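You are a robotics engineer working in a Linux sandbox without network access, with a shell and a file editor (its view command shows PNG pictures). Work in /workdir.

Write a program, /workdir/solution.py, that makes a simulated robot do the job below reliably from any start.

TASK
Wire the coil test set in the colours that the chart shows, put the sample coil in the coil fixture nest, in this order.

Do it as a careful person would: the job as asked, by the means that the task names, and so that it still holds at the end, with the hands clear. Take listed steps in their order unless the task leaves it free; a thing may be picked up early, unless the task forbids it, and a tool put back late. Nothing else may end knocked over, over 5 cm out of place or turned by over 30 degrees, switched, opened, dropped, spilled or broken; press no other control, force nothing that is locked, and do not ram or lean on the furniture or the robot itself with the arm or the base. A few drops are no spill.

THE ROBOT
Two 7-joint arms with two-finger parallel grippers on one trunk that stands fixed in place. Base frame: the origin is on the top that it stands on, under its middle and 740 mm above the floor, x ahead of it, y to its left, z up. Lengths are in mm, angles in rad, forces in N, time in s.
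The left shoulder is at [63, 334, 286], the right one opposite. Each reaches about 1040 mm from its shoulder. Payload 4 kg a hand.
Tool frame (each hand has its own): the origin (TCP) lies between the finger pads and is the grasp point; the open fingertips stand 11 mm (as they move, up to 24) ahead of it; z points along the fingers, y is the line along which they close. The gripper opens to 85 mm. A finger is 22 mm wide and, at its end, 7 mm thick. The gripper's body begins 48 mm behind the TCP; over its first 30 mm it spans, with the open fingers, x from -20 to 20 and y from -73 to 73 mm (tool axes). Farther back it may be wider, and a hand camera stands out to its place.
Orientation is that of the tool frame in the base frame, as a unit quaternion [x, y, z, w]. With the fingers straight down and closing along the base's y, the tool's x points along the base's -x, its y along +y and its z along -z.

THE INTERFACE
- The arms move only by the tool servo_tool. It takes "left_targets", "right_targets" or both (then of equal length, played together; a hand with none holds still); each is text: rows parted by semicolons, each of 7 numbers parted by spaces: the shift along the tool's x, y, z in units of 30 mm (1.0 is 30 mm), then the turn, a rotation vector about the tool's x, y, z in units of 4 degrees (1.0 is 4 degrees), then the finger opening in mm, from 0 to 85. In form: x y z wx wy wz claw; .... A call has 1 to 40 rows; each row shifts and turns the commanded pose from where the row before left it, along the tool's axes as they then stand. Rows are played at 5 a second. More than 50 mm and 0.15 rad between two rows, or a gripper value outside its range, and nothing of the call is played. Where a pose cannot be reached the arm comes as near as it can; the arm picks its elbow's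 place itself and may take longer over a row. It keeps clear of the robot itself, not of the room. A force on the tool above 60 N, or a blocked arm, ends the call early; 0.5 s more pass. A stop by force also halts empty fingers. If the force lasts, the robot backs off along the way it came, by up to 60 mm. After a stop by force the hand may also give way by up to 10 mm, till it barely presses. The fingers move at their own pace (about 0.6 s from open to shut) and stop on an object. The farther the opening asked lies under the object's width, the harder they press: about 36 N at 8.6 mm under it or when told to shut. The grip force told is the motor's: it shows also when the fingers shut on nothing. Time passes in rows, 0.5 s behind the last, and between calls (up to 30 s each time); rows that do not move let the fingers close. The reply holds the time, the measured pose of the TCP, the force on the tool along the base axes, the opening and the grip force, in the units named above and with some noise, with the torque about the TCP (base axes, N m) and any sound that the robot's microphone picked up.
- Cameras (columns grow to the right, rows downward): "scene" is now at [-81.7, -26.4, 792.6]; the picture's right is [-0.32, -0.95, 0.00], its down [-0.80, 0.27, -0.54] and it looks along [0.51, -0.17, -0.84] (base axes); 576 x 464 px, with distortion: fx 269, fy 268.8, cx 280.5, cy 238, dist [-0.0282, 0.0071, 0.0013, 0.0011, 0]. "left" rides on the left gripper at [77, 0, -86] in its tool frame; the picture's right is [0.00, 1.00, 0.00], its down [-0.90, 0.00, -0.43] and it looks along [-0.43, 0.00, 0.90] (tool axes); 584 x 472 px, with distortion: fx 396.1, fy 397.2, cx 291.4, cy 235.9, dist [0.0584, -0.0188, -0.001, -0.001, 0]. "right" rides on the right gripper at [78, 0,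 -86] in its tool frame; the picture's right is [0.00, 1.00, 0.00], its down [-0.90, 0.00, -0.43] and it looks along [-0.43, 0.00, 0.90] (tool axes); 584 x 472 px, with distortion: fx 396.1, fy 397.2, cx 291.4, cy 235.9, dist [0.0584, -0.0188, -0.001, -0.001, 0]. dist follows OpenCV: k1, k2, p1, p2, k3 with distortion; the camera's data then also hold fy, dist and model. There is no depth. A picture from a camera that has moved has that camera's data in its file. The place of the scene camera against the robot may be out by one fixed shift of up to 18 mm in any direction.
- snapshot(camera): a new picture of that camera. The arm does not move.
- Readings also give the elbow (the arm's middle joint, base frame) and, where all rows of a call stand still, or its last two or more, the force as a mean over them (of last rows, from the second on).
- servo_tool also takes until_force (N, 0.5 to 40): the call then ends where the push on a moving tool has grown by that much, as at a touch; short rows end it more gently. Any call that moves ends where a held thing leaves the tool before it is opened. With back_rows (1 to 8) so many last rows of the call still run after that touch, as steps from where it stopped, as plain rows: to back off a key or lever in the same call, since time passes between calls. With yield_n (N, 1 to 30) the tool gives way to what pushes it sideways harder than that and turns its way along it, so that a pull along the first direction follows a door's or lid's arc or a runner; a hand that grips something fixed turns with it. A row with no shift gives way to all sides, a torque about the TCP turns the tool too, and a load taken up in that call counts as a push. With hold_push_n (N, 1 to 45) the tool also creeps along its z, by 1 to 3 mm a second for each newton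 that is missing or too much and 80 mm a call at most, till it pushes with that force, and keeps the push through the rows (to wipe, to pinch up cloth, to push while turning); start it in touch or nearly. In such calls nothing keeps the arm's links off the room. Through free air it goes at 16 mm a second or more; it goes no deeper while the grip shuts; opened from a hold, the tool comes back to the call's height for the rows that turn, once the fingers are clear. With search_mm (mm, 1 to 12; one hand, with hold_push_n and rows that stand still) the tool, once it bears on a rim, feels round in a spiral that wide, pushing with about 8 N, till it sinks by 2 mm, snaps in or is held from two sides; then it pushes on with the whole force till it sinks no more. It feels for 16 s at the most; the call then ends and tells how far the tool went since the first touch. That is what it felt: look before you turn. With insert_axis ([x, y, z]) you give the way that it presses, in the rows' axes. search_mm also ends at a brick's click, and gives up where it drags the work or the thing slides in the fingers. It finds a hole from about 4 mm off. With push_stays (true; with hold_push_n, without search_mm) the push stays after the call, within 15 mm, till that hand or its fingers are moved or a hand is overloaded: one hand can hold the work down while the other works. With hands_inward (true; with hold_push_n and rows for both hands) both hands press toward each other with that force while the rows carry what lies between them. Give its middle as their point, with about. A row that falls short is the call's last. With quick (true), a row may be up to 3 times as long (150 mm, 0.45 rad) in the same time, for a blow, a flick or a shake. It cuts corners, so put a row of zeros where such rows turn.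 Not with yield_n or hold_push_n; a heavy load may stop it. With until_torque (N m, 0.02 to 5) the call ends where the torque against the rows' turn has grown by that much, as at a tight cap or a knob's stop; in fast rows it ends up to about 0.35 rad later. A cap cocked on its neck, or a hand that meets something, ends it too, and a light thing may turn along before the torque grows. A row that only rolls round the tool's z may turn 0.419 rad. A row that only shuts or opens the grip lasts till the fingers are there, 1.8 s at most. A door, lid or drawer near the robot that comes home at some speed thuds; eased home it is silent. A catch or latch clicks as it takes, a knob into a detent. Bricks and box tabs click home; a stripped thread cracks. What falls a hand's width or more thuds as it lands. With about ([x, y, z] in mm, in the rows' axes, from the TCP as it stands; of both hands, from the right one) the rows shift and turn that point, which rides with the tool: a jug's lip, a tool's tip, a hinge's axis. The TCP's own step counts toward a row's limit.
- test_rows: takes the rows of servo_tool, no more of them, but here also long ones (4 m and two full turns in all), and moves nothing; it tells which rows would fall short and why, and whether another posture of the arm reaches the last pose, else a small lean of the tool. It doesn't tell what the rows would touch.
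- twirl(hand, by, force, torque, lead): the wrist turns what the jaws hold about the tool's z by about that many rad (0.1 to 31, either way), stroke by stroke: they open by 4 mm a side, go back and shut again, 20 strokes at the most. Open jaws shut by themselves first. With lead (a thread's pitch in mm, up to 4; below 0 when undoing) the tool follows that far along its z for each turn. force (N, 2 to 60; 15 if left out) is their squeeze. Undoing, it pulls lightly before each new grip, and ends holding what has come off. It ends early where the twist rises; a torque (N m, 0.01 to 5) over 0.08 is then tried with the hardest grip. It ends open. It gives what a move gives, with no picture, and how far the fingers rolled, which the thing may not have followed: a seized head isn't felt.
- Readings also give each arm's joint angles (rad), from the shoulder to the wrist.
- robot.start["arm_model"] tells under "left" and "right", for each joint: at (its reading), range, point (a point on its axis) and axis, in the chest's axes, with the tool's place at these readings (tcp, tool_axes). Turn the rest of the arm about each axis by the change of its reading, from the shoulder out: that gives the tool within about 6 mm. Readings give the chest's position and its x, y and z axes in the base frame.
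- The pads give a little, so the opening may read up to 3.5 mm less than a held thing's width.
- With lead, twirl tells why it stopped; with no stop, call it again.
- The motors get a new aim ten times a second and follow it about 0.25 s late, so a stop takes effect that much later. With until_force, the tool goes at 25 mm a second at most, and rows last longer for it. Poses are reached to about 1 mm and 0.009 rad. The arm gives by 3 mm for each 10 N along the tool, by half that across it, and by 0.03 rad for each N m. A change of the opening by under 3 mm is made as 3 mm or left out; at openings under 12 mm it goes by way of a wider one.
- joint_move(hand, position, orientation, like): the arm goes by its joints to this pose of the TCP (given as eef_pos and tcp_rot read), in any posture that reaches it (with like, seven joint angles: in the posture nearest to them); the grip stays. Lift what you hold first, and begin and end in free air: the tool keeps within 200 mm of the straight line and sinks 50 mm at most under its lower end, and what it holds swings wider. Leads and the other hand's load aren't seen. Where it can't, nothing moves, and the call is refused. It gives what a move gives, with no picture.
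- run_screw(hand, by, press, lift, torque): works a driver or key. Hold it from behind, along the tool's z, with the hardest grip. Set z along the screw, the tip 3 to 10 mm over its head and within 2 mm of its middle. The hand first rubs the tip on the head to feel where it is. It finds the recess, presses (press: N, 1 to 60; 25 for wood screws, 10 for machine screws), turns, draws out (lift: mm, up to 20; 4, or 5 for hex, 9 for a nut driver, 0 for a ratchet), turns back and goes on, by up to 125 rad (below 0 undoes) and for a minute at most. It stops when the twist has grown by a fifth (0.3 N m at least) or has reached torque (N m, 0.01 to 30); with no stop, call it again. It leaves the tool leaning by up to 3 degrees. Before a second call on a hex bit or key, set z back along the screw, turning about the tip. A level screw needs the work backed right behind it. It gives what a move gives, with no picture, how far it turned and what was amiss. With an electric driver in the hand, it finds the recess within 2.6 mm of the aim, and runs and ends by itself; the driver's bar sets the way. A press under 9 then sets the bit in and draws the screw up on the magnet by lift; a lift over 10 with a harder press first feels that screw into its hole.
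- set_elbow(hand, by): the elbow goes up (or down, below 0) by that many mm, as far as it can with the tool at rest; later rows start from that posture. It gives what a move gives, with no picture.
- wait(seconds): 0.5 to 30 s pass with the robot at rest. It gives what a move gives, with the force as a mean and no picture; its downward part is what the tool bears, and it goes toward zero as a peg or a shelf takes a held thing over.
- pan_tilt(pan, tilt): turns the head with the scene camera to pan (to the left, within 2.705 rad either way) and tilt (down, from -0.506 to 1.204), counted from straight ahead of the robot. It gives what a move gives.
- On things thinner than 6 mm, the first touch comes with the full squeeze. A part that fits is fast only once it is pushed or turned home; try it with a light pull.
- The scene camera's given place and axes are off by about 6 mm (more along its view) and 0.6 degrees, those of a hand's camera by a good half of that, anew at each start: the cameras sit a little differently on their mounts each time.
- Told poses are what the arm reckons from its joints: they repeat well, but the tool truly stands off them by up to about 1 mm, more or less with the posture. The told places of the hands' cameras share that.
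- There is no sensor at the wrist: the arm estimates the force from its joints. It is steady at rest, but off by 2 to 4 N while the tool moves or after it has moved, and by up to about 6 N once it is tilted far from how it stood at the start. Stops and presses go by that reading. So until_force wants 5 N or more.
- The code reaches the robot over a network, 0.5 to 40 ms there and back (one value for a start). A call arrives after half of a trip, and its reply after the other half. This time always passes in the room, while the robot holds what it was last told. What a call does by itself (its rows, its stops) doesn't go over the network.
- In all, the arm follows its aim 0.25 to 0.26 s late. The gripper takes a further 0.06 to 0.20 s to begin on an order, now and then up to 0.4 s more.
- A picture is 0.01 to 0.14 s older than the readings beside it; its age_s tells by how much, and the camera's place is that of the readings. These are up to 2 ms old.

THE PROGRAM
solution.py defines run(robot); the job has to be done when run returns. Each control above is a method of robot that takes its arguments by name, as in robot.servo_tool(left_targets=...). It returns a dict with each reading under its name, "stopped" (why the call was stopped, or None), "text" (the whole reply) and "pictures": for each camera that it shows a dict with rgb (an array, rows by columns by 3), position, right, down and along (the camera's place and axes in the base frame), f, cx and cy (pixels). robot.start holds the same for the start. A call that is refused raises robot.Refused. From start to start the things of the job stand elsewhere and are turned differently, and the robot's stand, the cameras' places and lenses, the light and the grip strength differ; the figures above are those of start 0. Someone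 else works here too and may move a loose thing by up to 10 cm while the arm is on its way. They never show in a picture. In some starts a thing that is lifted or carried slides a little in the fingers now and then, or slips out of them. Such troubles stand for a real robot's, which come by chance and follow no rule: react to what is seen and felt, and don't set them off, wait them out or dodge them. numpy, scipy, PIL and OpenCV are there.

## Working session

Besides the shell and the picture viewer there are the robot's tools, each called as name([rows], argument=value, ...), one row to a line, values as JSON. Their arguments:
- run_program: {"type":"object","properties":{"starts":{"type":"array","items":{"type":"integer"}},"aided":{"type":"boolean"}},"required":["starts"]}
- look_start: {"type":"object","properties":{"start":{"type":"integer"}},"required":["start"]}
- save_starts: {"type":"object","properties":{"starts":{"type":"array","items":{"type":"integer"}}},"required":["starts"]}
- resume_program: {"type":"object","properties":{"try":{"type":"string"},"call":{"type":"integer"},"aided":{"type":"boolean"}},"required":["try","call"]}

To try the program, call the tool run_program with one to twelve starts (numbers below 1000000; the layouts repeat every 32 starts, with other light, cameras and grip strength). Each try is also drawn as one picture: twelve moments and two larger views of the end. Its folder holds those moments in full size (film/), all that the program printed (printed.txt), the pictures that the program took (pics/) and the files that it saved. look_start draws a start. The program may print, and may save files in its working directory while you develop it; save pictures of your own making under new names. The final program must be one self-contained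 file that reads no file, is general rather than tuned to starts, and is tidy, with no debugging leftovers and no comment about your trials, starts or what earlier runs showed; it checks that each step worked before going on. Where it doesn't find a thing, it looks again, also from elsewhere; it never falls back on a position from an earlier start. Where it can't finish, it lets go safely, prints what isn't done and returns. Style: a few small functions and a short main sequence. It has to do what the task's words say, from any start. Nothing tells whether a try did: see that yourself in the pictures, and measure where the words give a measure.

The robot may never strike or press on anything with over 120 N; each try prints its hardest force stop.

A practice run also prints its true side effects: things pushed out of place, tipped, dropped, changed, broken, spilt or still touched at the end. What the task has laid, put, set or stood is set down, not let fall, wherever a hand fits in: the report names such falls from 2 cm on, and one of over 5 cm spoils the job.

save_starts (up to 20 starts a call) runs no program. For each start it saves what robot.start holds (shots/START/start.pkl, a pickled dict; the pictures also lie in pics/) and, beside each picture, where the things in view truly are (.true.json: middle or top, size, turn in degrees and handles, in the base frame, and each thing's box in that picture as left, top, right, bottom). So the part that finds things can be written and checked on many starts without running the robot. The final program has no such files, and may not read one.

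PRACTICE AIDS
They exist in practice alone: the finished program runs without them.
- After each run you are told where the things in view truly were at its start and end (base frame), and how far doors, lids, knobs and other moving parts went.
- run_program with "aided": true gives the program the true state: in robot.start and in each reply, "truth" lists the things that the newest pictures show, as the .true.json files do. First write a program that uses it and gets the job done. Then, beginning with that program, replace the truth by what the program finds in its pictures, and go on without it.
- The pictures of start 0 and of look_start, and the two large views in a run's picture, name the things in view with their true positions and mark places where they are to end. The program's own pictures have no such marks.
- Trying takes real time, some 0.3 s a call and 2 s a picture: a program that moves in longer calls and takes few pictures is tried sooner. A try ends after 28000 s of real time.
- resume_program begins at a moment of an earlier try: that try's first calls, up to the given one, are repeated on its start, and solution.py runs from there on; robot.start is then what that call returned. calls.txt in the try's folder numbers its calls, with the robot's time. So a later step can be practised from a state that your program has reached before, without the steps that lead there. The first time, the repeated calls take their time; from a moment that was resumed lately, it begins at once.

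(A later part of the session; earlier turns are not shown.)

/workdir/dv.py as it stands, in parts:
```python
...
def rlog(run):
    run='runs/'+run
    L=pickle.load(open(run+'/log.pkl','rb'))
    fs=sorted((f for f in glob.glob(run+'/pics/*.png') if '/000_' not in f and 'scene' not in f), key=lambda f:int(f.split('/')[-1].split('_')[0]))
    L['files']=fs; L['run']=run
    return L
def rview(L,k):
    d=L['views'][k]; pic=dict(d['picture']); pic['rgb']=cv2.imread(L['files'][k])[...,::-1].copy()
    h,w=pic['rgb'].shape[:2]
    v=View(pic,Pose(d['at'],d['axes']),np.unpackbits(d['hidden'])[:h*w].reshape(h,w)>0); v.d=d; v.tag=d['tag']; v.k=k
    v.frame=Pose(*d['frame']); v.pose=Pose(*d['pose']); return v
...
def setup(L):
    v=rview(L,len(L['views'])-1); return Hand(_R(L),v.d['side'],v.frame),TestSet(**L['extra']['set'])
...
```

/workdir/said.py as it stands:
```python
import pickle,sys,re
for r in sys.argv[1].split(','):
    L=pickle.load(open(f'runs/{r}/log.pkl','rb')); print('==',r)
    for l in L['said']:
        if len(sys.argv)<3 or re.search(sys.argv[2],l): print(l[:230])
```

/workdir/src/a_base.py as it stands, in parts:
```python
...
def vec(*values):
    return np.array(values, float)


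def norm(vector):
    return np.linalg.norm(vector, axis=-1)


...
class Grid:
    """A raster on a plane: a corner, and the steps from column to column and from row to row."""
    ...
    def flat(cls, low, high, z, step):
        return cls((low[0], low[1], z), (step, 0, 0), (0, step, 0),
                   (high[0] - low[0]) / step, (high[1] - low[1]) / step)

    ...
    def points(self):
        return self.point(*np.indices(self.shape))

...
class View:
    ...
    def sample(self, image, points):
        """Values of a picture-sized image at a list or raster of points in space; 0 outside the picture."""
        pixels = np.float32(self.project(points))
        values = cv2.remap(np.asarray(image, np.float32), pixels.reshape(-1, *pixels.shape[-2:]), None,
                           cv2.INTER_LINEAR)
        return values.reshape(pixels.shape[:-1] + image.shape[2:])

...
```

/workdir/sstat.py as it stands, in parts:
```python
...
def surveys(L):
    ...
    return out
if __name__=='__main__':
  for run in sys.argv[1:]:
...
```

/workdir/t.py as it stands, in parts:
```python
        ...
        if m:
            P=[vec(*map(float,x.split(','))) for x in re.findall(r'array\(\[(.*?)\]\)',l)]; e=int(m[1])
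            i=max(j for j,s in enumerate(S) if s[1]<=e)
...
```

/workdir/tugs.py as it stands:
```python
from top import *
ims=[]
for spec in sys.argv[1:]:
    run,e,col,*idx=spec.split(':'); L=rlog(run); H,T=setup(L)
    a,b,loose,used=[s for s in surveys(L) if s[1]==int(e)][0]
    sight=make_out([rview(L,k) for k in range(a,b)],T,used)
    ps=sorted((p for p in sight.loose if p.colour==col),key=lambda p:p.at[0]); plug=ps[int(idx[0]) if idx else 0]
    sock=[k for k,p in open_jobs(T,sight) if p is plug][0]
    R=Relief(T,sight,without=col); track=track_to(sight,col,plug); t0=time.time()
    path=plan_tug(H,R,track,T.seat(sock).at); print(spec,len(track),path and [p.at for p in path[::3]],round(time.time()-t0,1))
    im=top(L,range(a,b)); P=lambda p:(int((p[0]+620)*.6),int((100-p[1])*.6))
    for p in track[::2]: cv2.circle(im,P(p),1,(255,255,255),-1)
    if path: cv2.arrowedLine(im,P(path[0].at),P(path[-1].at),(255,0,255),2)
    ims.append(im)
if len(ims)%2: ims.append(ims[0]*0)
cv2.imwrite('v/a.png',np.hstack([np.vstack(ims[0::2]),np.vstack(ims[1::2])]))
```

run_program(starts=[74,82,59,60,61,63,64,65,68,79,89,94], aided=true)

```text
start 74: the program ran to its end; ended at 954 s after 438 calls; force stops 0; side effects: none; picture: runs/018_start74/film.png
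truly, at the start (base frame, mm): red lead middle [371.0, -289.0, 3.0]; red plug middle [106.0, -265.0, 7.0], turned 85.0 degrees; red plug middle [634.0, -333.0, 7.0], turned -105.0 degrees; black lead middle [481.0, -307.0, 2.0]; black plug middle [214.0, -307.0, 7.0], turned 90.0 degrees; black plug middle [748.0, -307.0, 7.0], turned -90.0 degrees; yellow lead middle [555.0, -272.0, 2.0]; yellow plug middle [288.0, -266.0, 7.0], turned 89.0 degrees; yellow plug middle [822.0, -278.0, 7.0], turned -91.0 degrees; green lead middle [391.0, -158.0, 2.0]; green plug middle [125.0, -170.0, 7.0], turned 93.0 degrees; green plug middle [658.0, -147.0, 7.0], turned -87.0 degrees; blue lead middle [516.0, -174.0, 2.0]; blue plug middle [250.0, -200.0, 7.0], turned 95.0 degrees; blue plug middle [782.0, -149.0, 7.0], turned -85.0 degrees; sample coil middle [852.0, -224.0, 21.0], turned -165.0 degrees
truly, at the end (base frame, mm): red lead middle [299.0, -244.0, 13.0]; red plug middle [205.0, -113.0, 30.0], turned 0.0 degrees; red plug middle [315.0, -113.0, 30.0], turned 0.0 degrees; black lead middle [313.0, -232.0, 13.0]; black plug middle [155.0, -113.0, 30.0], turned 0.0 degrees; black plug middle [461.0, -113.0, 30.0], turned 0.0 degrees; yellow lead middle [476.0, -234.0, 14.0]; yellow plug middle [365.0, -113.0, 30.0], turned 0.0 degrees; yellow plug middle [507.0, -113.0, 30.0], turned 0.0 degrees; green lead middle [597.0, -244.0, 9.0]; green plug middle [553.0, -113.0, 30.0], turned 0.0 degrees; green plug middle [695.0, -113.0, 30.0], turned 0.0 degrees; blue lead middle [649.0, -247.0, 12.0]; blue plug middle [599.0, -114.0, 30.0], turned 0.0 degrees; blue plug middle [745.0, -113.0, 30.0], turned 0.0 degrees; sample coil middle [530.0, -45.0, 83.0], turned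 180.0 degrees
The test set is wired and the coil is in its nest.

start 82: the program ran to its end; ended at 989 s after 448 calls; force stops 0; side effects: none; picture: runs/018_start82/film.png
truly, at the start (base frame, mm): red lead middle [575.0, -350.0, 2.0]; red plug middle [308.0, -344.0, 7.0], turned 89.0 degrees; red plug middle [842.0, -355.0, 7.0], turned -91.0 degrees; black lead middle [449.0, -304.0, 2.0]; black plug middle [182.0, -302.0, 7.0], turned 90.0 degrees; black plug middle [716.0, -306.0, 7.0], turned -90.0 degrees; yellow lead middle [408.0, -144.0, 2.0]; yellow plug middle [141.0, -140.0, 7.0], turned 89.0 degrees; yellow plug middle [675.0, -148.0, 7.0], turned -91.0 degrees; green lead middle [571.0, -170.0, 3.0]; green plug middle [307.0, -206.0, 7.0], turned 100.0 degrees; green plug middle [836.0, -145.0, 7.0], turned -83.0 degrees; blue lead middle [484.0, -193.0, 2.0]; blue plug middle [219.0, -176.0, 7.0], turned 88.0 degrees; blue plug middle [747.0, -197.0, 7.0], turned -80.0 degrees; sample coil middle [978.0, -52.0, 21.0], turned 20.0 degrees
truly, at the end (base frame, mm): red lead middle [292.0, -244.0, 13.0]; red plug middle [205.0, -114.0, 30.0], turned 0.0 degrees; red plug middle [315.0, -113.0, 30.0], turned 0.0 degrees; black lead middle [307.0, -235.0, 13.0]; black plug middle [155.0, -113.0, 30.0], turned 0.0 degrees; black plug middle [461.0, -113.0, 29.0], turned 0.0 degrees; yellow lead middle [461.0, -238.0, 13.0]; yellow plug middle [365.0, -113.0, 30.0], turned -36.0 degrees; yellow plug middle [507.0, -113.0, 30.0], turned 0.0 degrees; green lead middle [611.0, -245.0, 13.0]; green plug middle [553.0, -113.0, 30.0], turned 0.0 degrees; green plug middle [695.0, -113.0, 30.0], turned 0.0 degrees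; blue lead middle [638.0, -242.0, 12.0]; blue plug middle [599.0, -113.0, 30.0], turned 0.0 degrees; blue plug middle [745.0, -113.0, 30.0], turned 0.0 degrees; sample coil middle [528.0, -46.0, 83.0], turned 2.0 degrees
The test set is wired and the coil is in its nest.

start 59: the program ran to its end; ended at 1556 s after 679 calls; force stops 0; side effects: none; picture: runs/018_start59/film.png
truly, at the start (base frame, mm): red lead middle [478.0, -334.0, 2.0]; red plug middle [211.0, -339.0, 7.0], turned 91.0 degrees; red plug middle [745.0, -329.0, 7.0], turned -89.0 degrees; black lead middle [530.0, -292.0, 2.0]; black plug middle [263.0, -289.0, 7.0], turned 89.0 degrees; black plug middle [797.0, -296.0, 7.0], turned -91.0 degrees; yellow lead middle [348.0, -148.0, 2.0]; yellow plug middle [81.0, -157.0, 7.0], turned 92.0 degrees; yellow plug middle [615.0, -139.0, 7.0], turned -88.0 degrees; green lead middle [550.0, -228.0, 2.0]; green plug middle [284.0, -201.0, 7.0], turned 84.0 degrees; green plug middle [815.0, -256.0, 7.0], turned -96.0 degrees; blue lead middle [434.0, -180.0, 2.0]; blue plug middle [167.0, -168.0, 7.0], turned 87.0 degrees; blue plug middle [701.0, -193.0, 7.0], turned -93.0 degrees; sample coil middle [834.0, -191.0, 21.0], turned -67.0 degrees
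truly, at the end (base frame, mm): red lead middle [271.0, -255.0, 14.0]; red plug middle [205.0, -115.0, 31.0], turned 4.0 degrees; red plug middle [315.0, -113.0, 30.0], turned 0.0 degrees; black lead middle [306.0, -235.0, 12.0]; black plug middle [155.0, -115.0, 30.0], turned 1.0 degrees; black plug middle [461.0, -113.0, 30.0], turned 0.0 degrees; yellow lead middle [251.0, -116.0, 15.0]; yellow plug middle [365.0, -113.0, 30.0], turned -1.0 degrees; yellow plug middle [374.0, -110.0, 7.0], turned -95.0 degrees; green lead middle [617.0, -252.0, 13.0]; green plug middle [553.0, -113.0, 30.0], turned 0.0 degrees; green plug middle [695.0, -113.0, 30.0], turned 0.0 degrees; blue lead middle [651.0, -248.0, 12.0]; blue plug middle [599.0, -113.0, 30.0], turned 0.0 degrees; blue plug middle [745.0, -113.0, 30.0], turned 0.0 degrees; sample coil middle [834.0, -191.0, 21.0], turned -67.0 degrees
Not done: 1 plugs aren't in their sockets, nor is the coil in its nest

start 60: the program ran to its end; ended at 1820 s after 815 calls; force stops 0; side effects: kelvin red lead a on the floor; kelvin red lead b on the floor; kelvin black lead a on the floor; kelvin black lead b on the floor; picture: runs/018_start60/film.png
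truly, at the start (base frame, mm): red lead middle [572.0, -311.0, 2.0]; red plug middle [308.0, -344.0, 7.0], turned 96.0 degrees; red plug middle [835.0, -280.0, 7.0], turned -93.0 degrees; black lead middle [438.0, -290.0, 3.0]; black plug middle [172.0, -282.0, 7.0], turned 87.0 degrees; black plug middle [691.0, -348.0, 7.0], turned -122.0 degrees; yellow lead middle [455.0, -249.0, 2.0]; yellow plug middle [188.0, -248.0, 7.0], turned 90.0 degrees; yellow plug middle [722.0, -249.0, 7.0], turned -90.0 degrees; green lead middle [530.0, -220.0, 2.0]; green plug middle [263.0, -222.0, 7.0], turned 90.0 degrees; green plug middle [797.0, -218.0, 7.0], turned -90.0 degrees; blue lead middle [390.0, -163.0, 2.0]; blue plug middle [124.0, -179.0, 7.0], turned 93.0 degrees; blue plug middle [657.0, -148.0, 7.0], turned -87.0 degrees; sample coil middle [884.0, -223.0, 21.0], turned 115.0 degrees
truly, at the end (base frame, mm): red lead middle [843.0, -439.0, -736.0]; red plug middle [725.0, -655.0, -733.0], turned -11.0 degrees; black lead middle [152.0, -470.0, -735.0]; black plug middle [383.0, -597.0, -733.0], turned -49.0 degrees; yellow lead middle [443.0, -252.0, 13.0]; yellow plug middle [365.0, -113.0, 30.0], turned 0.0 degrees; yellow plug middle [507.0, -113.0, 30.0], turned 0.0 degrees; green lead middle [594.0, -241.0, 11.0]; green plug middle [553.0, -113.0, 30.0], turned 0.0 degrees; green plug middle [695.0, -113.0, 30.0], turned 0.0 degrees; blue lead middle [594.0, -203.0, 38.0]; blue plug middle [599.0, -113.0, 30.0], turned 0.0 degrees; blue plug middle [745.0, -113.0, 30.0], turned -1.0 degrees; sample coil middle [884.0, -223.0, 21.0], turned 115.0 degrees; coil fixture nest top [530.0, -45.0, 62.0], turned 0.0 degrees; wiring chart middle [470.0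, 219.0, 203.0], turned 0.0 degrees
Not done: 4 plugs aren't in their sockets, nor is the coil in its nest

start 61: the program ran to its end; ended at 909 s after 406 calls; force stops 0; side effects: none; picture: runs/018_start61/film.png
truly, at the start (base frame, mm): red lead middle [554.0, -297.0, 3.0]; red plug middle [292.0, -348.0, 7.0], turned 101.0 degrees; red plug middle [816.0, -245.0, 7.0], turned -78.0 degrees; black lead middle [515.0, -306.0, 2.0]; black plug middle [252.0, -284.0, 7.0], turned 95.0 degrees; black plug middle [776.0, -309.0, 7.0], turned -75.0 degrees; yellow lead middle [465.0, -284.0, 3.0]; yellow plug middle [207.0, -313.0, 7.0], turned 77.0 degrees; yellow plug middle [725.0, -253.0, 7.0], turned -96.0 degrees; green lead middle [456.0, -216.0, 2.0]; green plug middle [189.0, -222.0, 7.0], turned 91.0 degrees; green plug middle [723.0, -209.0, 7.0], turned -89.0 degrees; blue lead middle [488.0, -172.0, 2.0]; blue plug middle [221.0, -177.0, 7.0], turned 91.0 degrees; blue plug middle [755.0, -167.0, 7.0], turned -89.0 degrees; sample coil middle [822.0, -134.0, 21.0], turned 86.0 degrees
truly, at the end (base frame, mm): red lead middle [253.0, -253.0, 12.0]; red plug middle [205.0, -113.0, 30.0], turned 0.0 degrees; red plug middle [315.0, -113.0, 30.0], turned 0.0 degrees; black lead middle [310.0, -235.0, 13.0]; black plug middle [155.0, -114.0, 30.0], turned 0.0 degrees; black plug middle [461.0, -113.0, 30.0], turned 0.0 degrees; yellow lead middle [383.0, -236.0, 14.0]; yellow plug middle [365.0, -113.0, 30.0], turned 0.0 degrees; yellow plug middle [507.0, -113.0, 30.0], turned 0.0 degrees; green lead middle [616.0, -252.0, 12.0]; green plug middle [553.0, -113.0, 30.0], turned 0.0 degrees; green plug middle [695.0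, -113.0, 30.0], turned 0.0 degrees; blue lead middle [643.0, -243.0, 11.0]; blue plug middle [599.0, -113.0, 30.0], turned 0.0 degrees; blue plug middle [745.0, -113.0, 30.0], turned 0.0 degrees; sample coil middle [530.0, -45.0, 83.0], turned 90.0 degrees
The test set is wired and the coil is in its nest.

start 63: the program ran to its end; ended at 1142 s after 555 calls; force stops 0; side effects: none; picture: runs/018_start63/film.png
truly, at the start (base frame, mm): red lead middle [595.0, -261.0, 4.0]; red plug middle [348.0, -177.0, 7.0], turned 81.0 degrees; red plug middle [843.0, -296.0, 7.0], turned -72.0 degrees; black lead middle [451.0, -348.0, 2.0]; black plug middle [185.0, -361.0, 7.0], turned 93.0 degrees; black plug middle [718.0, -350.0, 7.0], turned -96.0 degrees; yellow lead middle [423.0, -189.0, 2.0]; yellow plug middle [157.0, -183.0, 7.0], turned 86.0 degrees; yellow plug middle [690.0, -196.0, 7.0], turned -91.0 degrees; green lead middle [603.0, -308.0, 2.0]; green plug middle [341.0, -255.0, 7.0], turned 80.0 degrees; green plug middle [864.0, -364.0, 7.0], turned -102.0 degrees; blue lead middle [471.0, -243.0, 2.0]; blue plug middle [204.0, -251.0, 7.0], turned 92.0 degrees; blue plug middle [738.0, -236.0, 7.0], turned -89.0 degrees; sample coil middle [927.0, -120.0, 21.0], turned -137.0 degrees
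truly, at the end (base frame, mm): red lead middle [391.0, -239.0, 17.0]; red plug middle [255.0, -163.0, 30.0], turned 1.0 degrees; red plug middle [366.0, -163.0, 30.0], turned 2.0 degrees; black lead middle [388.0, -241.0, 28.0]; black plug middle [205.0, -163.0, 30.0], turned 0.0 degrees; black plug middle [511.0, -163.0, 30.0], turned 0.0 degrees; yellow lead middle [539.0, -257.0, 12.0]; yellow plug middle [415.0, -163.0, 30.0], turned 0.0 degrees; yellow plug middle [557.0, -163.0, 30.0], turned 0.0 degrees; green lead middle [637.0, -289.0, 13.0]; green plug middle [603.0, -163.0, 30.0], turned 0.0 degrees; green plug middle [745.0, -163.0, 30.0], turned 0.0 degrees; blue lead middle [630.0, -225.0, 20.0]; blue plug middle [649.0, -163.0, 30.0], turned 0.0 degrees; blue plug middle [794.0, -163.0, 30.0], turned -2.0 degrees; sample coil middle [581.0, -96.0, 83.0], turned -90.0 degrees
The test set is wired and the coil is in its nest.

start 64: the program ran to its end; ended at 1075 s after 469 calls; force stops 0; side effects: none; picture: runs/018_start64/film.png
truly, at the start (base frame, mm): red lead middle [581.0, -318.0, 2.0]; red plug middle [314.0, -314.0, 7.0], turned 89.0 degrees; red plug middle [848.0, -322.0, 7.0], turned -91.0 degrees; black lead middle [455.0, -301.0, 2.0]; black plug middle [188.0, -305.0, 7.0], turned 91.0 degrees; black plug middle [722.0, -296.0, 7.0], turned -89.0 degrees; yellow lead middle [565.0, -213.0, 3.0]; yellow plug middle [298.0, -209.0, 7.0], turned 90.0 degrees; yellow plug middle [830.0, -236.0, 7.0], turned -98.0 degrees; green lead middle [345.0, -173.0, 3.0]; green plug middle [89.0, -120.0, 7.0], turned 93.0 degrees; green plug middle [603.0, -225.0, 7.0], turned -91.0 degrees; blue lead middle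 [490.0, -179.0, 2.0]; blue plug middle [224.0, -156.0, 7.0], turned 86.0 degrees; blue plug middle [756.0, -201.0, 7.0], turned -95.0 degrees; sample coil middle [898.0, -132.0, 21.0], turned 22.0 degrees
truly, at the end (base frame, mm): red lead middle [246.0, -205.0, 11.0]; red plug middle [205.0, -113.0, 30.0], turned 0.0 degrees; red plug middle [315.0, -113.0, 30.0], turned 0.0 degrees; black lead middle [309.0, -235.0, 14.0]; black plug middle [155.0, -113.0, 30.0], turned 0.0 degrees; black plug middle [461.0, -113.0, 30.0], turned 0.0 degrees; yellow lead middle [486.0, -226.0, 16.0]; yellow plug middle [365.0, -113.0, 30.0], turned 0.0 degrees; yellow plug middle [507.0, -113.0, 30.0], turned 0.0 degrees; green lead middle [613.0, -201.0, 24.0]; green plug middle [553.0, -113.0, 30.0], turned 0.0 degrees; blue lead middle [637.0, -234.0, 13.0]; blue plug middle [599.0, -113.0, 30.0], turned 0.0 degrees; blue plug middle [745.0, -113.0, 30.0], turned 0.0 degrees; sample coil middle [531.0, -46.0, 83.0], turned 91.0 degrees; coil fixture nest top [530.0, -45.0, 62.0], turned 0.0 degrees
The test set is wired and the coil is in its nest.

start 65: the program ran to its end; ended at 1115 s after 465 calls; force stops 0; side effects: none; picture: runs/018_start65/film.png
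truly, at the start (base frame, mm): red lead middle [666.0, 255.0, 2.0]; red plug middle [926.0, 194.0, 7.0], turned -102.0 degrees; red plug middle [409.0, 324.0, 7.0], turned 77.0 degrees; black lead middle [526.0, 326.0, 2.0]; black plug middle [792.0, 302.0, 7.0], turned -95.0 degrees; black plug middle [260.0, 349.0, 7.0], turned 85.0 degrees; yellow lead middle [606.0, 253.0, 3.0]; yellow plug middle [868.0, 277.0, 7.0], turned -98.0 degrees; yellow plug middle [343.0, 244.0, 7.0], turned 82.0 degrees; green lead middle [474.0, 180.0, 2.0]; green plug middle [738.0, 145.0, 7.0], turned -93.0 degrees; green plug middle [209.0, 211.0, 7.0], turned 83.0 degrees; blue lead middle [547.0, 162.0, 3.0]; blue plug middle [806.0, 194.0, 7.0], turned -101.0 degrees; blue plug middle [287.0, 133.0, 7.0], turned 84.0 degrees; sample coil middle [175.0, 266.0, 21.0], turned -158.0 degrees
truly, at the end (base frame, mm): red lead middle [749.0, 253.0, 12.0]; red plug middle [795.0, 113.0, 30.0], turned 180.0 degrees; red plug middle [685.0, 113.0, 30.0], turned -180.0 degrees; black lead middle [693.0, 232.0, 12.0]; black plug middle [845.0, 113.0, 30.0], turned -180.0 degrees; black plug middle [539.0, 113.0, 30.0], turned 180.0 degrees; yellow lead middle [552.0, 251.0, 11.0]; yellow plug middle [493.0, 113.0, 30.0], turned -180.0 degrees; green lead middle [392.0, 246.0, 10.0]; green plug middle [447.0, 113.0, 30.0], turned 180.0 degrees; green plug middle [305.0, 113.0, 30.0], turned 180.0 degrees; blue lead middle [337.0, 251.0, 13.0]; blue plug middle [401.0, 113.0, 30.0], turned 180.0 degrees; blue plug middle [255.0, 113.0, 30.0], turned 180.0 degrees; sample coil middle [468.0, 44.0, 83.0], turned -90.0 degrees; coil fixture nest top [470.0, 45.0, 62.0], turned 180.0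 degrees
The test set is wired and the coil is in its nest.

start 68: the program ran to its end; ended at 1773 s after 708 calls; force stops 0; side effects: none; picture: runs/018_start68/film.png
truly, at the start (base frame, mm): red lead middle [645.0, 296.0, 2.0]; red plug middle [912.0, 284.0, 7.0], turned -93.0 degrees; red plug middle [379.0, 308.0, 7.0], turned 87.0 degrees; black lead middle [415.0, 161.0, 3.0]; black plug middle [678.0, 124.0, 7.0], turned -95.0 degrees; black plug middle [152.0, 166.0, 7.0], turned 97.0 degrees; yellow lead middle [603.0, 146.0, 3.0]; yellow plug middle [870.0, 158.0, 7.0], turned -88.0 degrees; yellow plug middle [337.0, 127.0, 7.0], turned 94.0 degrees; green lead middle [541.0, 243.0, 2.0]; green plug middle [275.0, 230.0, 7.0], turned 93.0 degrees; blue lead middle [433.0, 150.0, 2.0]; blue plug middle [699.0, 168.0, 7.0], turned -86.0 degrees; blue plug middle [168.0, 128.0, 7.0], turned 94.0 degrees; sample coil middle [98.0, -4.0, 21.0], turned -117.0 degrees; coil fixture nest top [470.0, 45.0, 62.0], turned 180.0 degrees
truly, at the end (base frame, mm): red lead middle [749.0, 253.0, 9.0]; red plug middle [795.0, 113.0, 30.0], turned 180.0 degrees; red plug middle [685.0, 114.0, 30.0], turned -180.0 degrees; black lead middle [636.0, 183.0, 20.0]; black plug middle [539.0, 113.0, 30.0], turned -180.0 degrees; yellow lead middle [527.0, 226.0, 13.0]; yellow plug middle [635.0, 113.0, 30.0], turned 180.0 degrees; yellow plug middle [493.0, 113.0, 30.0], turned 180.0 degrees; green lead middle [455.0, 200.0, 16.0]; green plug middle [447.0, 113.0, 30.0], turned 179.0 degrees; green plug middle [305.0, 113.0, 30.0], turned 179.0 degrees; blue lead middle [404.0, 194.0, 13.0]; blue plug middle [401.0, 113.0, 30.0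], turned 180.0 degrees; blue plug middle [255.0, 114.0, 30.0], turned 180.0 degrees; sample coil middle [457.0, 44.0, 87.0], turned -59.0 degrees; coil fixture nest top [470.0, 45.0, 62.0], turned 180.0 degrees
Not done: the coil isn't in its nest

start 79: the program ran to its end; ended at 1124 s after 494 calls; force stops 0; side effects: none; picture: runs/018_start79/film.png
truly, at the start (base frame, mm): red lead middle [570.0, -307.0, 2.0]; red plug middle [305.0, -345.0, 7.0], turned 98.0 degrees; red plug middle [834.0, -266.0, 7.0], turned -81.0 degrees; black lead middle [396.0, -232.0, 3.0]; black plug middle [144.0, -169.0, 7.0], turned 95.0 degrees; black plug middle [650.0, -301.0, 10.0], turned -97.0 degrees; yellow lead middle [479.0, -300.0, 2.0]; yellow plug middle [215.0, -341.0, 7.0], turned 99.0 degrees; yellow plug middle [743.0, -260.0, 7.0], turned -83.0 degrees; green lead middle [373.0, -220.0, 3.0]; green plug middle [106.0, -230.0, 7.0], turned 91.0 degrees; green plug middle [639.0, -207.0, 7.0], turned -88.0 degrees; blue lead middle [352.0, -130.0, 2.0]; blue plug middle [85.0, -135.0, 7.0], turned 91.0 degrees; blue plug middle [619.0, -126.0, 7.0], turned -89.0 degrees; sample coil middle [835.0, -175.0, 21.0], turned -132.0 degrees
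truly, at the end (base frame, mm): red lead middle [287.0, -246.0, 13.0]; red plug middle [205.0, -113.0, 30.0], turned 0.0 degrees; red plug middle [315.0, -113.0, 30.0], turned 0.0 degrees; black lead middle [336.0, -221.0, 16.0]; black plug middle [155.0, -113.0, 30.0], turned 1.0 degrees; black plug middle [461.0, -113.0, 30.0], turned 0.0 degrees; yellow lead middle [448.0, -232.0, 12.0]; yellow plug middle [365.0, -113.0, 30.0], turned 0.0 degrees; yellow plug middle [507.0, -113.0, 30.0], turned 0.0 degrees; green lead middle [620.0, -251.0, 10.0]; green plug middle [553.0, -113.0, 30.0], turned 0.0 degrees; green plug middle [695.0, -113.0, 30.0], turned 0.0 degrees; blue lead middle [640.0, -243.0, 12.0]; blue plug middle [599.0, -114.0, 30.0], turned 0.0 degrees; blue plug middle [745.0, -113.0, 30.0], turned 0.0 degrees; sample coil middle [528.0, -45.0, 83.0], turned 180.0 degrees
The test set is wired and the coil is in its nest.

start 89: the program ran to its end; ended at 839 s after 375 calls; force stops 0; side effects: none; picture: runs/018_start89/film.png
truly, at the start (base frame, mm): red lead middle [446.0, 328.0, 3.0]; red plug middle [706.0, 286.0, 7.0], turned -103.0 degrees; red plug middle [181.0, 330.0, 7.0], turned 86.0 degrees; black lead middle [544.0, 307.0, 2.0]; black plug middle [808.0, 340.0, 7.0], turned -90.0 degrees; black plug middle [279.0, 287.0, 7.0], turned 94.0 degrees; yellow lead middle [603.0, 266.0, 2.0]; yellow plug middle [870.0, 286.0, 7.0], turned -85.0 degrees; yellow plug middle [337.0, 253.0, 7.0], turned 91.0 degrees; green lead middle [510.0, 233.0, 2.0]; green plug middle [777.0, 218.0, 7.0], turned -93.0 degrees; green plug middle [243.0, 248.0, 7.0], turned 87.0 degrees; blue lead middle [612.0, 152.0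, 2.0]; blue plug middle [879.0, 147.0, 7.0], turned -91.0 degrees; blue plug middle [346.0, 158.0, 7.0], turned 89.0 degrees; sample coil middle [178.0, 274.0, 21.0], turned -173.0 degrees
truly, at the end (base frame, mm): red plug middle [685.0, 113.0, 31.0], turned 180.0 degrees; black lead middle [702.0, 234.0, 14.0]; black plug middle [845.0, 113.0, 30.0], turned -180.0 degrees; black plug middle [539.0, 114.0, 30.0], turned 180.0 degrees; yellow lead middle [525.0, 241.0, 12.0]; yellow plug middle [635.0, 113.0, 30.0], turned 180.0 degrees; yellow plug middle [493.0, 113.0, 30.0], turned -180.0 degrees; green lead middle [391.0, 248.0, 12.0]; green plug middle [447.0, 114.0, 30.0], turned 180.0 degrees; green plug middle [305.0, 113.0, 30.0], turned 180.0 degrees; blue lead middle [357.0, 244.0, 11.0]; blue plug middle [401.0, 113.0, 30.0], turned 180.0 degrees; blue plug middle [255.0, 113.0, 30.0], turned 180.0 degrees; sample coil middle [470.0, 46.0, 83.0], turned -179.0 degrees; coil fixture nest top [470.0, 45.0, 62.0], turned 180.0 degrees; wiring chart middle [512.0, -208.0, 203.0], turned 180.0 degrees
The test set is wired and the coil is in its nest.

start 94: the program ran to its end; ended at 2375 s after 844 calls; force stops 0; side effects: none; picture: runs/018_start94/film.png
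truly, at the start (base frame, mm): red lead middle [634.0, 199.0, 4.0]; red plug middle [891.0, 269.0, 7.0], turned -82.0 degrees; red plug middle [381.0, 112.0, 7.0], turned 111.0 degrees; black lead middle [472.0, 312.0, 2.0]; black plug middle [738.0, 301.0, 7.0], turned -92.0 degrees; black plug middle [205.0, 324.0, 7.0], turned 88.0 degrees; yellow lead middle [451.0, 146.0, 2.0]; yellow plug middle [718.0, 158.0, 7.0], turned -88.0 degrees; yellow plug middle [184.0, 135.0, 7.0], turned 92.0 degrees; green lead middle [507.0, 221.0, 3.0]; green plug middle [771.0, 202.0, 7.0], turned -105.0 degrees; green plug middle [240.0, 215.0, 7.0], turned 92.0 degrees; blue lead middle [532.0, 168.0, 2.0]; blue plug middle [798.0, 186.0, 7.0], turned -88.0 degrees; blue plug middle [266.0, 157.0, 7.0], turned 95.0 degrees; sample coil middle [175.0, 266.0, 21.0], turned -129.0 degrees
truly, at the end (base frame, mm): red lead middle [539.0, 228.0, 4.0]; red plug middle [729.0, 112.0, 7.0], turned -149.0 degrees; red plug middle [366.0, 114.0, 7.0], turned 160.0 degrees; black lead middle [695.0, 234.0, 11.0]; black plug middle [845.0, 113.0, 30.0], turned -180.0 degrees; black plug middle [539.0, 113.0, 30.0], turned -180.0 degrees; yellow lead middle [474.0, 157.0, 15.0]; yellow plug middle [635.0, 113.0, 30.0], turned -180.0 degrees; yellow plug middle [493.0, 114.0, 30.0], turned -180.0 degrees; green lead middle [428.0, 231.0, 13.0]; green plug middle [447.0, 113.0, 30.0], turned -180.0 degrees; green plug middle [305.0, 113.0, 30.0], turned 179.0 degrees; blue lead middle [403.0, 207.0, 15.0]; blue plug middle [401.0, 113.0, 30.0], turned 180.0 degrees; blue plug middle [255.0, 113.0, 30.0], turned 179.0 degrees; sample coil middle [175.0, 266.0, 21.0], turned -129.0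 degrees
Not done: 2 plugs aren't in their sockets, nor is the coil in its nest
```

```bash
cd /workdir && cat > sd.sh <<'E'
#!/bin/bash
# sd.sh RUN REGEX [width]
python3 said.py $1 "$2" | sed 's/stopped in row [0-9]* (\(right\|left\) hand)://; s/it sank and bears again, or is held fr[o]*/sank/; s/the force on the tool changed by as mu[ch]*/FORCE/; s/array//g; s/\([0-9]\)\.[0-9]\?\([] ,]\)/\1\2/g; s/  */ /g; s/\[t[0-9]* /[/; s/ 6\]/]/; s/ r0 / /; s/ | coil.*//; s/survey loose/S/; s/(\[/[/g; s/\])/]/g' | cut -c1-${3:-150}
E
./sd.sh 018_start59 "job|tug|survey|carried F|laid|rake|draw|grip|not seen|press F" 130 | head -70
```

```text
== 018_start59
v14 S yel(-447,-56) red(-317,-239) blu(-358,-68) yel(80,-38) bla(-262,-187) blu(166,-92) red(210,-229) gre(-243,-100) gre(282,-154
v14 job 9 blue[166 -92] h-5 s1.78 0.00 True
v20 S red(-317,-239) yel(-447,-56) yel(80,-38) red(210,-230) blu(-166,-72) gre(-243,-100) bla(-264,-188) gre(282,-156) bla(264,-19
v20 job 7 blue[-166 -72] h180 s1.78 0.30 False
v26 S yel(-447,-56) yel(80,-38) red(-316,-238) red(210,-230) bla(-259,-187) gre(-242,-101) gre(282,-156) bla(262,-195) | in 79
v26 job 8 green[ 282 -156] h-5 s1.52 0.00 False
v32 S red(-316,-238) yel(-447,-56) yel(79,-38) red(210,-229) bla(-259,-187) gre(-252,-98) bla(263,-195) | in 789
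v32 job 6 green[-252 -98] h169 s1.73 0.15 False
v38 S yel(-446,-56) red(-317,-238) yel(80,-39) red(210,-229) bla(-260,-187) bla(262,-196) | in 6789
v38 job 0 black[-260 -187] h180 s1.75 1.70 True
v51 S yel(-446,-56) red(-317,-238) red(210,-230) yel(82,-39) bla(65,-226) | in 06789
v51 job 4 black[ 65 -226] h350 s1.43 0.44 False
v57 S yel(80,-38) red(-317,-238) red(210,-230) yel(-446,-56) | in 046789
v57 job 1 red[-317 -238] h185 s1.97 1.70 True
v59 carried False [-427 -119 247] [#249 w0 F[2, 0, 0] the held thing left the tool; the comma heard: thud]
v63 S red(-343,-225) yel(-446,-56) red(184,-234) yel(82,-38) | in 046789
v63 job 3 yellow[-446 -56] h185 s2.01 2.84 True
v76 S red(-343,-225) red(182,-234) | in 0346789
v76 job 5 None inf False
v76 tug None
v76 rake None
v86 S red(-343,-225) red(182,-234) | in 0346789
v86 job 5 None inf False
v86 tug None
v86 rake None
v96 S red(-343,-226) red(184,-234) | in 0346789
v96 job 5 None inf False
v96 tug None
v96 rake None
v106 S red(-343,-226) red(182,-234) | in 0346789
v106 job 1 red[-343 -226] h180 s2.06 2.31 True
v106 tug [[-265, -225, 26], [-265, -225, 46], [-226, -179, 46], [-226, -179, 34]]
v116 S red(-304,-187) red(210,-234) | in 0346789
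v116 job 2 red[ 210 -234] h9 s1.79 0.32 True
v129 S red(-336,-188) | in 02346789
v129 job 1 red[-336 -188] h150 s2.05 2.50 False
v142 S | in 012346789
v142 job 5 None inf False
v142 tug None
v142 rake None
v152 S | in 012346789
v152 job 5 None inf False
v152 tug None
v152 rake None
v162 S | in 012346789
v162 job 5 None inf False
v162 tug None
v162 rake None
v172 S | in 012346789
v172 job 5 None inf False
v172 tug None
v172 rake None
v182 S | in 012346789
v182 job 5 None inf False
v182 tug None
v182 rake None
v192 S | in 012346789
v192 job 5 None inf False
v192 tug None
v192 rake None
v202 S yel(-277,-8) | in 012346789
v202 job 5 yellow[-277 -8] h350 s1.06 inf False
v202 tug None
v202 rake None
v212 S | in 012346789
v212 job 5 None inf False
v212 tug None
v212 rake None
v222 S | in 012346789
```

```bash
cd /workdir && cat > top.py <<'E'
from sstat import *
def top(L,ks,scale=0.6):
    H,T=setup(L); G=Grid.flat((-620,-340),(620,80),2,1/scale); pts=G.points(); out=np.zeros(G.shape+(3,)); w=np.zeros(G.shape)
    for k in ks:
        v=rview(L,k); s=v.sample(v.free,pts)>0.99; d=s/(1+norm(pts-v.camera.at*(1,1,0))/50)**12
        out+=v.sample(v.rgb,pts)*d[...,None]; w+=d
    im=np.uint8(np.clip(1.4*out/np.maximum(w,1e-40)[...,None],0,255))[::-1,:,::-1].copy()
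    cv2.putText(im,'%s v%d'%(L['run'][5:],ks[-1]+1),(3,15),0,.5,(255,255,255)); return im
def PX(p,scale=0.6): return (int((p[0]+620)*scale),int((80-p[1])*scale))
def sheet(ims):
    if len(ims)%2: ims.append(ims[0]*0)
    cv2.imwrite('v/a.png',np.vstack([np.hstack(ims[i:i+2]) for i in range(0,len(ims),2)]))
if __name__=='__main__':
    ims=[]
    for spec in sys.argv[1:]:
        run,es=spec.split(':'); L=rlog(run)
        for a,b,_,_ in surveys(L):
            if str(b) in es.split(','):
                im=top(L,range(a,b)); ims.append(im)
                for l in L['said']:
                    if re.match(r'v(%d|%d) (tug|rake) .*array'%(b,b+2),l):
                        P=[vec(*map(float,x.split(','))) for x in re.findall(r'array\(\[(.*?)\]\)',l)]; cv2.arrowedLine(im,PX(P[0]),PX(P[-1]),(255,0,255),2)
    sheet(ims)
E
sed -i 's/P=lambda p:(int((p\[0\]+620)\*.6),int((100-p\[1\])\*.6))/P=PX/' tugs.py; python3 top.py 018_start59:63,76,142 018_start60:$(./sd.sh 018_start60 "survey" | sed -n '2,8p' | cut -d' ' -f1 | tr -d v | paste -sd,); ./sd.sh 018_start60 "job|tug|survey|carried F|laid|rake|draw|grip|not seen|press F" 130 | head -42
```

```text
== 018_start60
v14 S yel(-337,-148) blu(-402,-78) red(-218,-242) gre(-262,-122) blu(124,-46) bla(-351,-182) yel(189,-149) red(303,-180) gre(268,-
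v14 job 8 green[ 268 -118] h0 s1.50 0.00 False
v20 S blu(-401,-78) yel(-337,-148) red(-217,-242) yel(189,-149) blu(124,-46) bla(-352,-182) gre(-270,-120) red(302,-180) bla(163,-
v20 job 6 green[-270 -120] h185 s1.78 0.19 False
v26 S yel(-336,-148) blu(-401,-78) red(-213,-244) blu(125,-46) bla(-347,-182) yel(188,-149) red(304,-178) bla(174,-244) | in 68
v26 job 9 blue[125 -46] h0 s1.82 0.47 False
v32 S yel(-337,-148) blu(-235,-86) red(-214,-244) bla(-346,-182) yel(188,-149) red(304,-180) bla(175,-244) | in 689
v32 job 7 blue[-235 -86] h169 s2.02 0.15 False
v38 S yel(-316,-148) red(-213,-244) bla(-345,-182) red(304,-180) yel(190,-150) bla(173,-245) | in 6789
v38 job 5 yellow[ 190 -150] h24 s1.09 0.37 False
v40 tug [[ -26 , -213, 24], [ -26 , -213, 44], [-115 , -200, 44], [-115 , -200, 32]]
v43 S yel(-397,-124) red(-214,-244) yel(116,-182) bla(-347,-182) red(304,-179) bla(172,-244) | in 6789
v43 job 3 yellow[-397 -124] h155 s2.07 2.05 False
v45 tug [[-345, -149, 25], [-345, -149, 45], [-225, -150, 45], [-225, -150, 33]]
v55 S yel(-280,-119) yel(147,-185) | in 6789
v55 job 5 yellow[ 147 -185] h24 s1.86 0.27 False
v57 draw clear 4
v68 S yel(-284,-119) | in 56789
v68 job 3 yellow[-284 -119] h115 s2.04 1.94 False
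v81 S | in 356789
v81 job 0 None inf False
v81 tug None
v81 rake None
v91 S | in 356789
v91 job 1 None inf False
v91 tug None
v91 rake None
v101 S | in 356789
v101 job 0 None inf False
v101 tug None
v101 rake None
v111 S | in 356789
v111 job 1 None inf False
v111 tug None
v111 rake None
v121 S | in 356789
v121 job 0 None inf False
v121 tug None
v121 rake None
v131 S | in 356789
v131 job 1 None inf False
```

View /workdir/v/a.png

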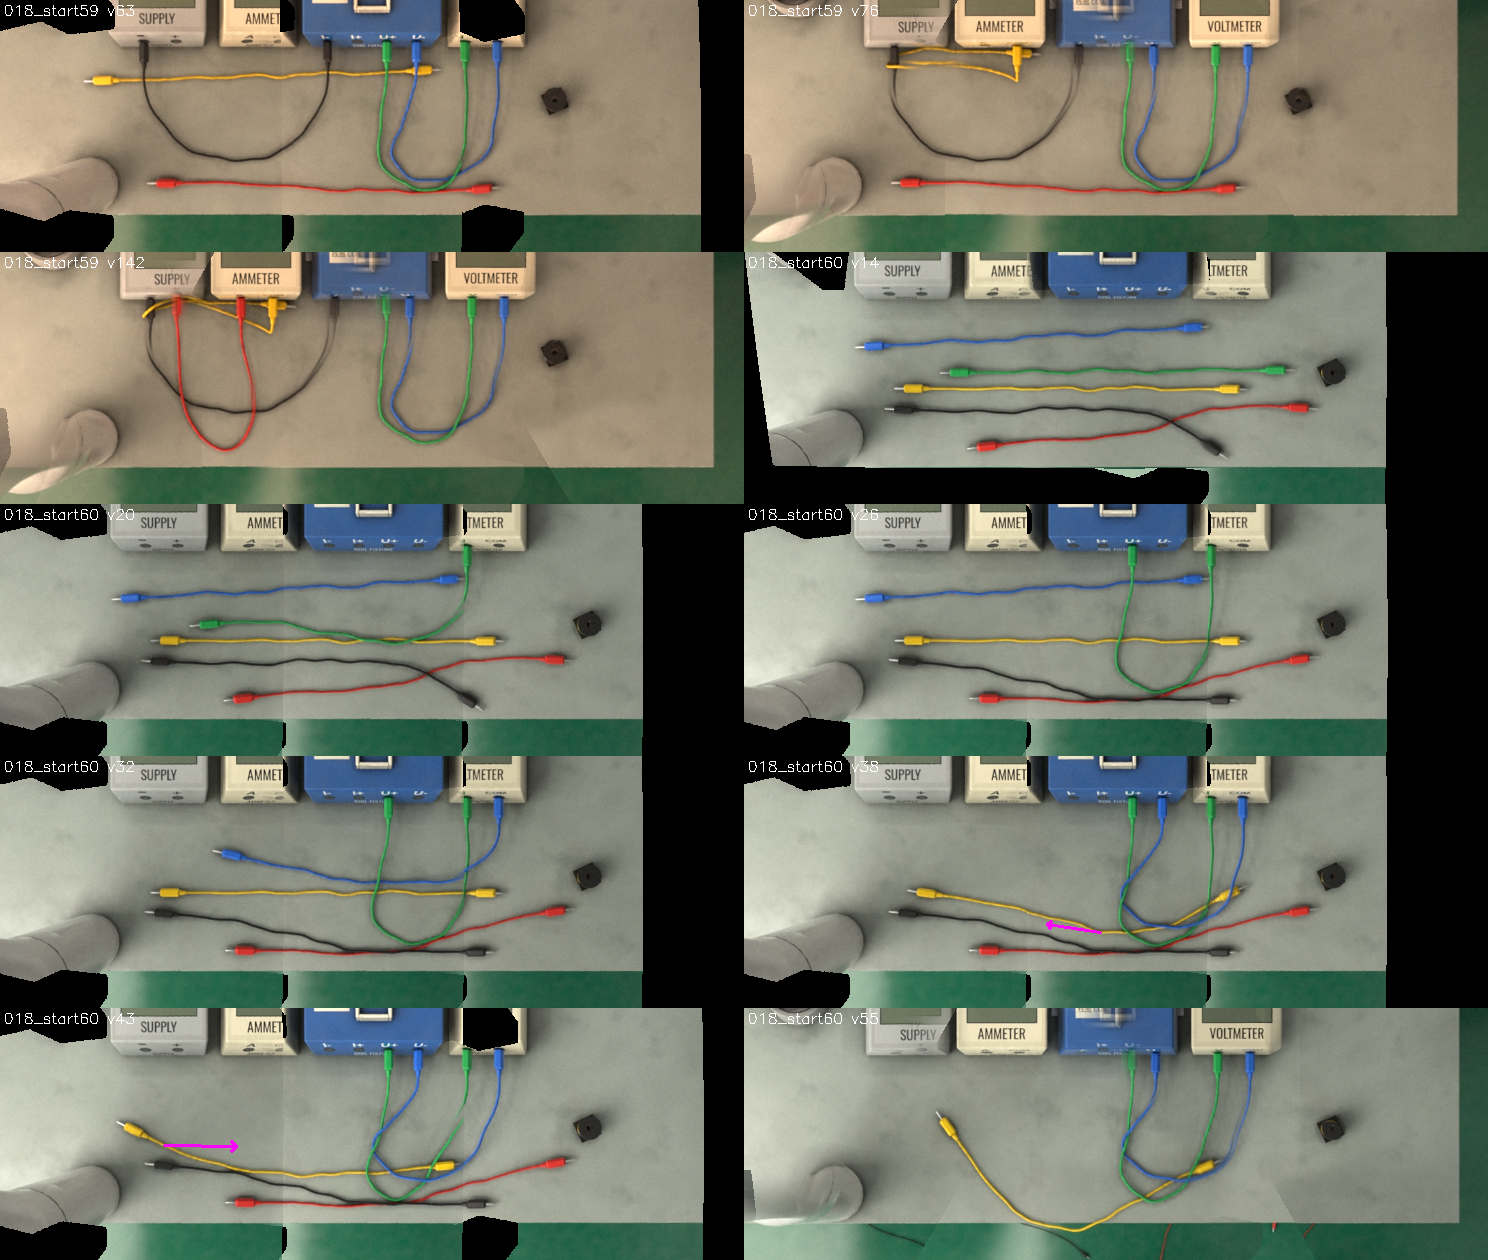

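```bash
cd /workdir && ./sd.sh 018_start94 "job|tug|survey|carried F|laid|rake|draw|grip|not seen|press F" 130 | head -64; python3 top.py 018_start94:$(./sd.sh 018_start94 "survey" | sed -n '2,13p' | cut -d' ' -f1 | tr -d v | paste -sd,)
```

```text
== 018_start94
v16 S blu(-336,-86) yel(-255,-58) red(-428,-170) yel(271,-34) red(75,-12) blu(188,-58) bla(-275,-201) gre(-307,-102) gre(214,-115)
v16 job 8 green[ 214 -115] h0 s1.53 0.62 False
v24 S blu(-336,-86) yel(-257,-58) red(-428,-170) yel(272,-34) red(72,-13) blu(190,-58) gre(-298,-106) bla(-275,-201) bla(250,-221)
v24 job 6 green[-298 -106] h174 s1.79 0.27 False
v32 S yel(-257,-58) blu(-336,-86) red(74,-14) red(-426,-168) yel(270,-34) blu(188,-58) bla(-272,-200) bla(251,-224) | in 68
v32 job 9 blue[188 -58] h5 s1.90 1.43 False
v40 S yel(-257,-58) blu(-256,-80) red(-429,-170) yel(271,-34) red(73,-14) bla(-271,-201) bla(251,-223) | in 689
v40 job 7 blue[-256 -80] h175 s2.02 inf False
v40 tug [[-206, -87, 24], [-206, -87, 44], [ -78 , -182, 44], [ -78 , -182, 32]]
v43 S yel(-255,-58) red(76,-21) blu(-129,-172) bla(-271,-201) yel(271,-34) bla(250,-225) red(-356,-172) | in 689
v43 job 7 blue[-129 -172] h169 s1.89 0.11 False
v56 S yel(-254,-58) red(-286,-184) yel(270,-34) bla(-267,-202) bla(250,-224) | in 6789
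v56 job 3 yellow[-254 -58] h185 s2.08 0.12 False
v69 S yel(264,-34) red(-287,-184) bla(-267,-202) bla(251,-224) | in 36789
v69 job 5 yellow[264 -34] h0 s2.06 2.42 False
v71 carried False [189 -46 88 ] [#263 w13 F[-4, -2, 1] FORCE ]
v72 laid down [172 -63 18] [#266 w13 F[0, 1, 2] FORCE ]
v82 S red(-287,-184) yel(168,-82) bla(-267,-202) bla(251,-224) | in 36789
v82 job 5 yellow[168 -82] h4 s1.73 1.35 False
v82 tug None
v82 rake None
v92 S red(-287,-184) yel(164,-78) bla(-267,-202) bla(250,-225) | in 36789
v92 job 5 yellow[164 -78] h5 s1.74 1.26 False
v94 draw clear 4
v105 S red(-288,-184) bla(-267,-202) bla(251,-224) | in 356789
v105 job 0 black[-267 -202] h175 s1.81 5.20 True
v105 tug [[-195, -209, 26], [-195, -209, 46], [-94, -85, 46], [-94, -85, 34]]
v115 S red(-206,-41) bla(-177,-99) bla(257,-226) | in 356789
v115 job 0 black[-177 -99] h190 s1.71 0.75 True
v128 S red(-250,-26) bla(61,-210) | in 0356789
v128 job 4 black[ 61 -210] h345 s1.45 inf False
v128 tug [[-173, -174, 24], [-173, -174, 44], [-229, -152, 44], [-229, -152, 32]]
v138 S bla(2,-217) | in 0356789
v138 job 4 black[ 2 -217] h160 s1.49 0.28 False
v151 S | in 03456789
v151 job 1 None inf False
v151 tug None
v151 rake None
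v161 S | in 03456789
v161 job 1 None inf False
v161 tug None
v161 rake None
v171 S | in 03456789
v171 job 1 None inf False
v171 tug None
v171 rake None
v181 S | in 03456789
v181 job 1 None inf False
v181 tug None
v181 rake None
v191 S | in 03456789
v191 job 1 None inf False
v191 tug None
v191 rake None
v201 S | in 03456789
v201 job 1 None inf False
v201 tug None
v201 rake None
v211 S | in 03456789
v211 job 1 None inf False
v211 tug None
v211 rake None
v221 S | in 03456789
```

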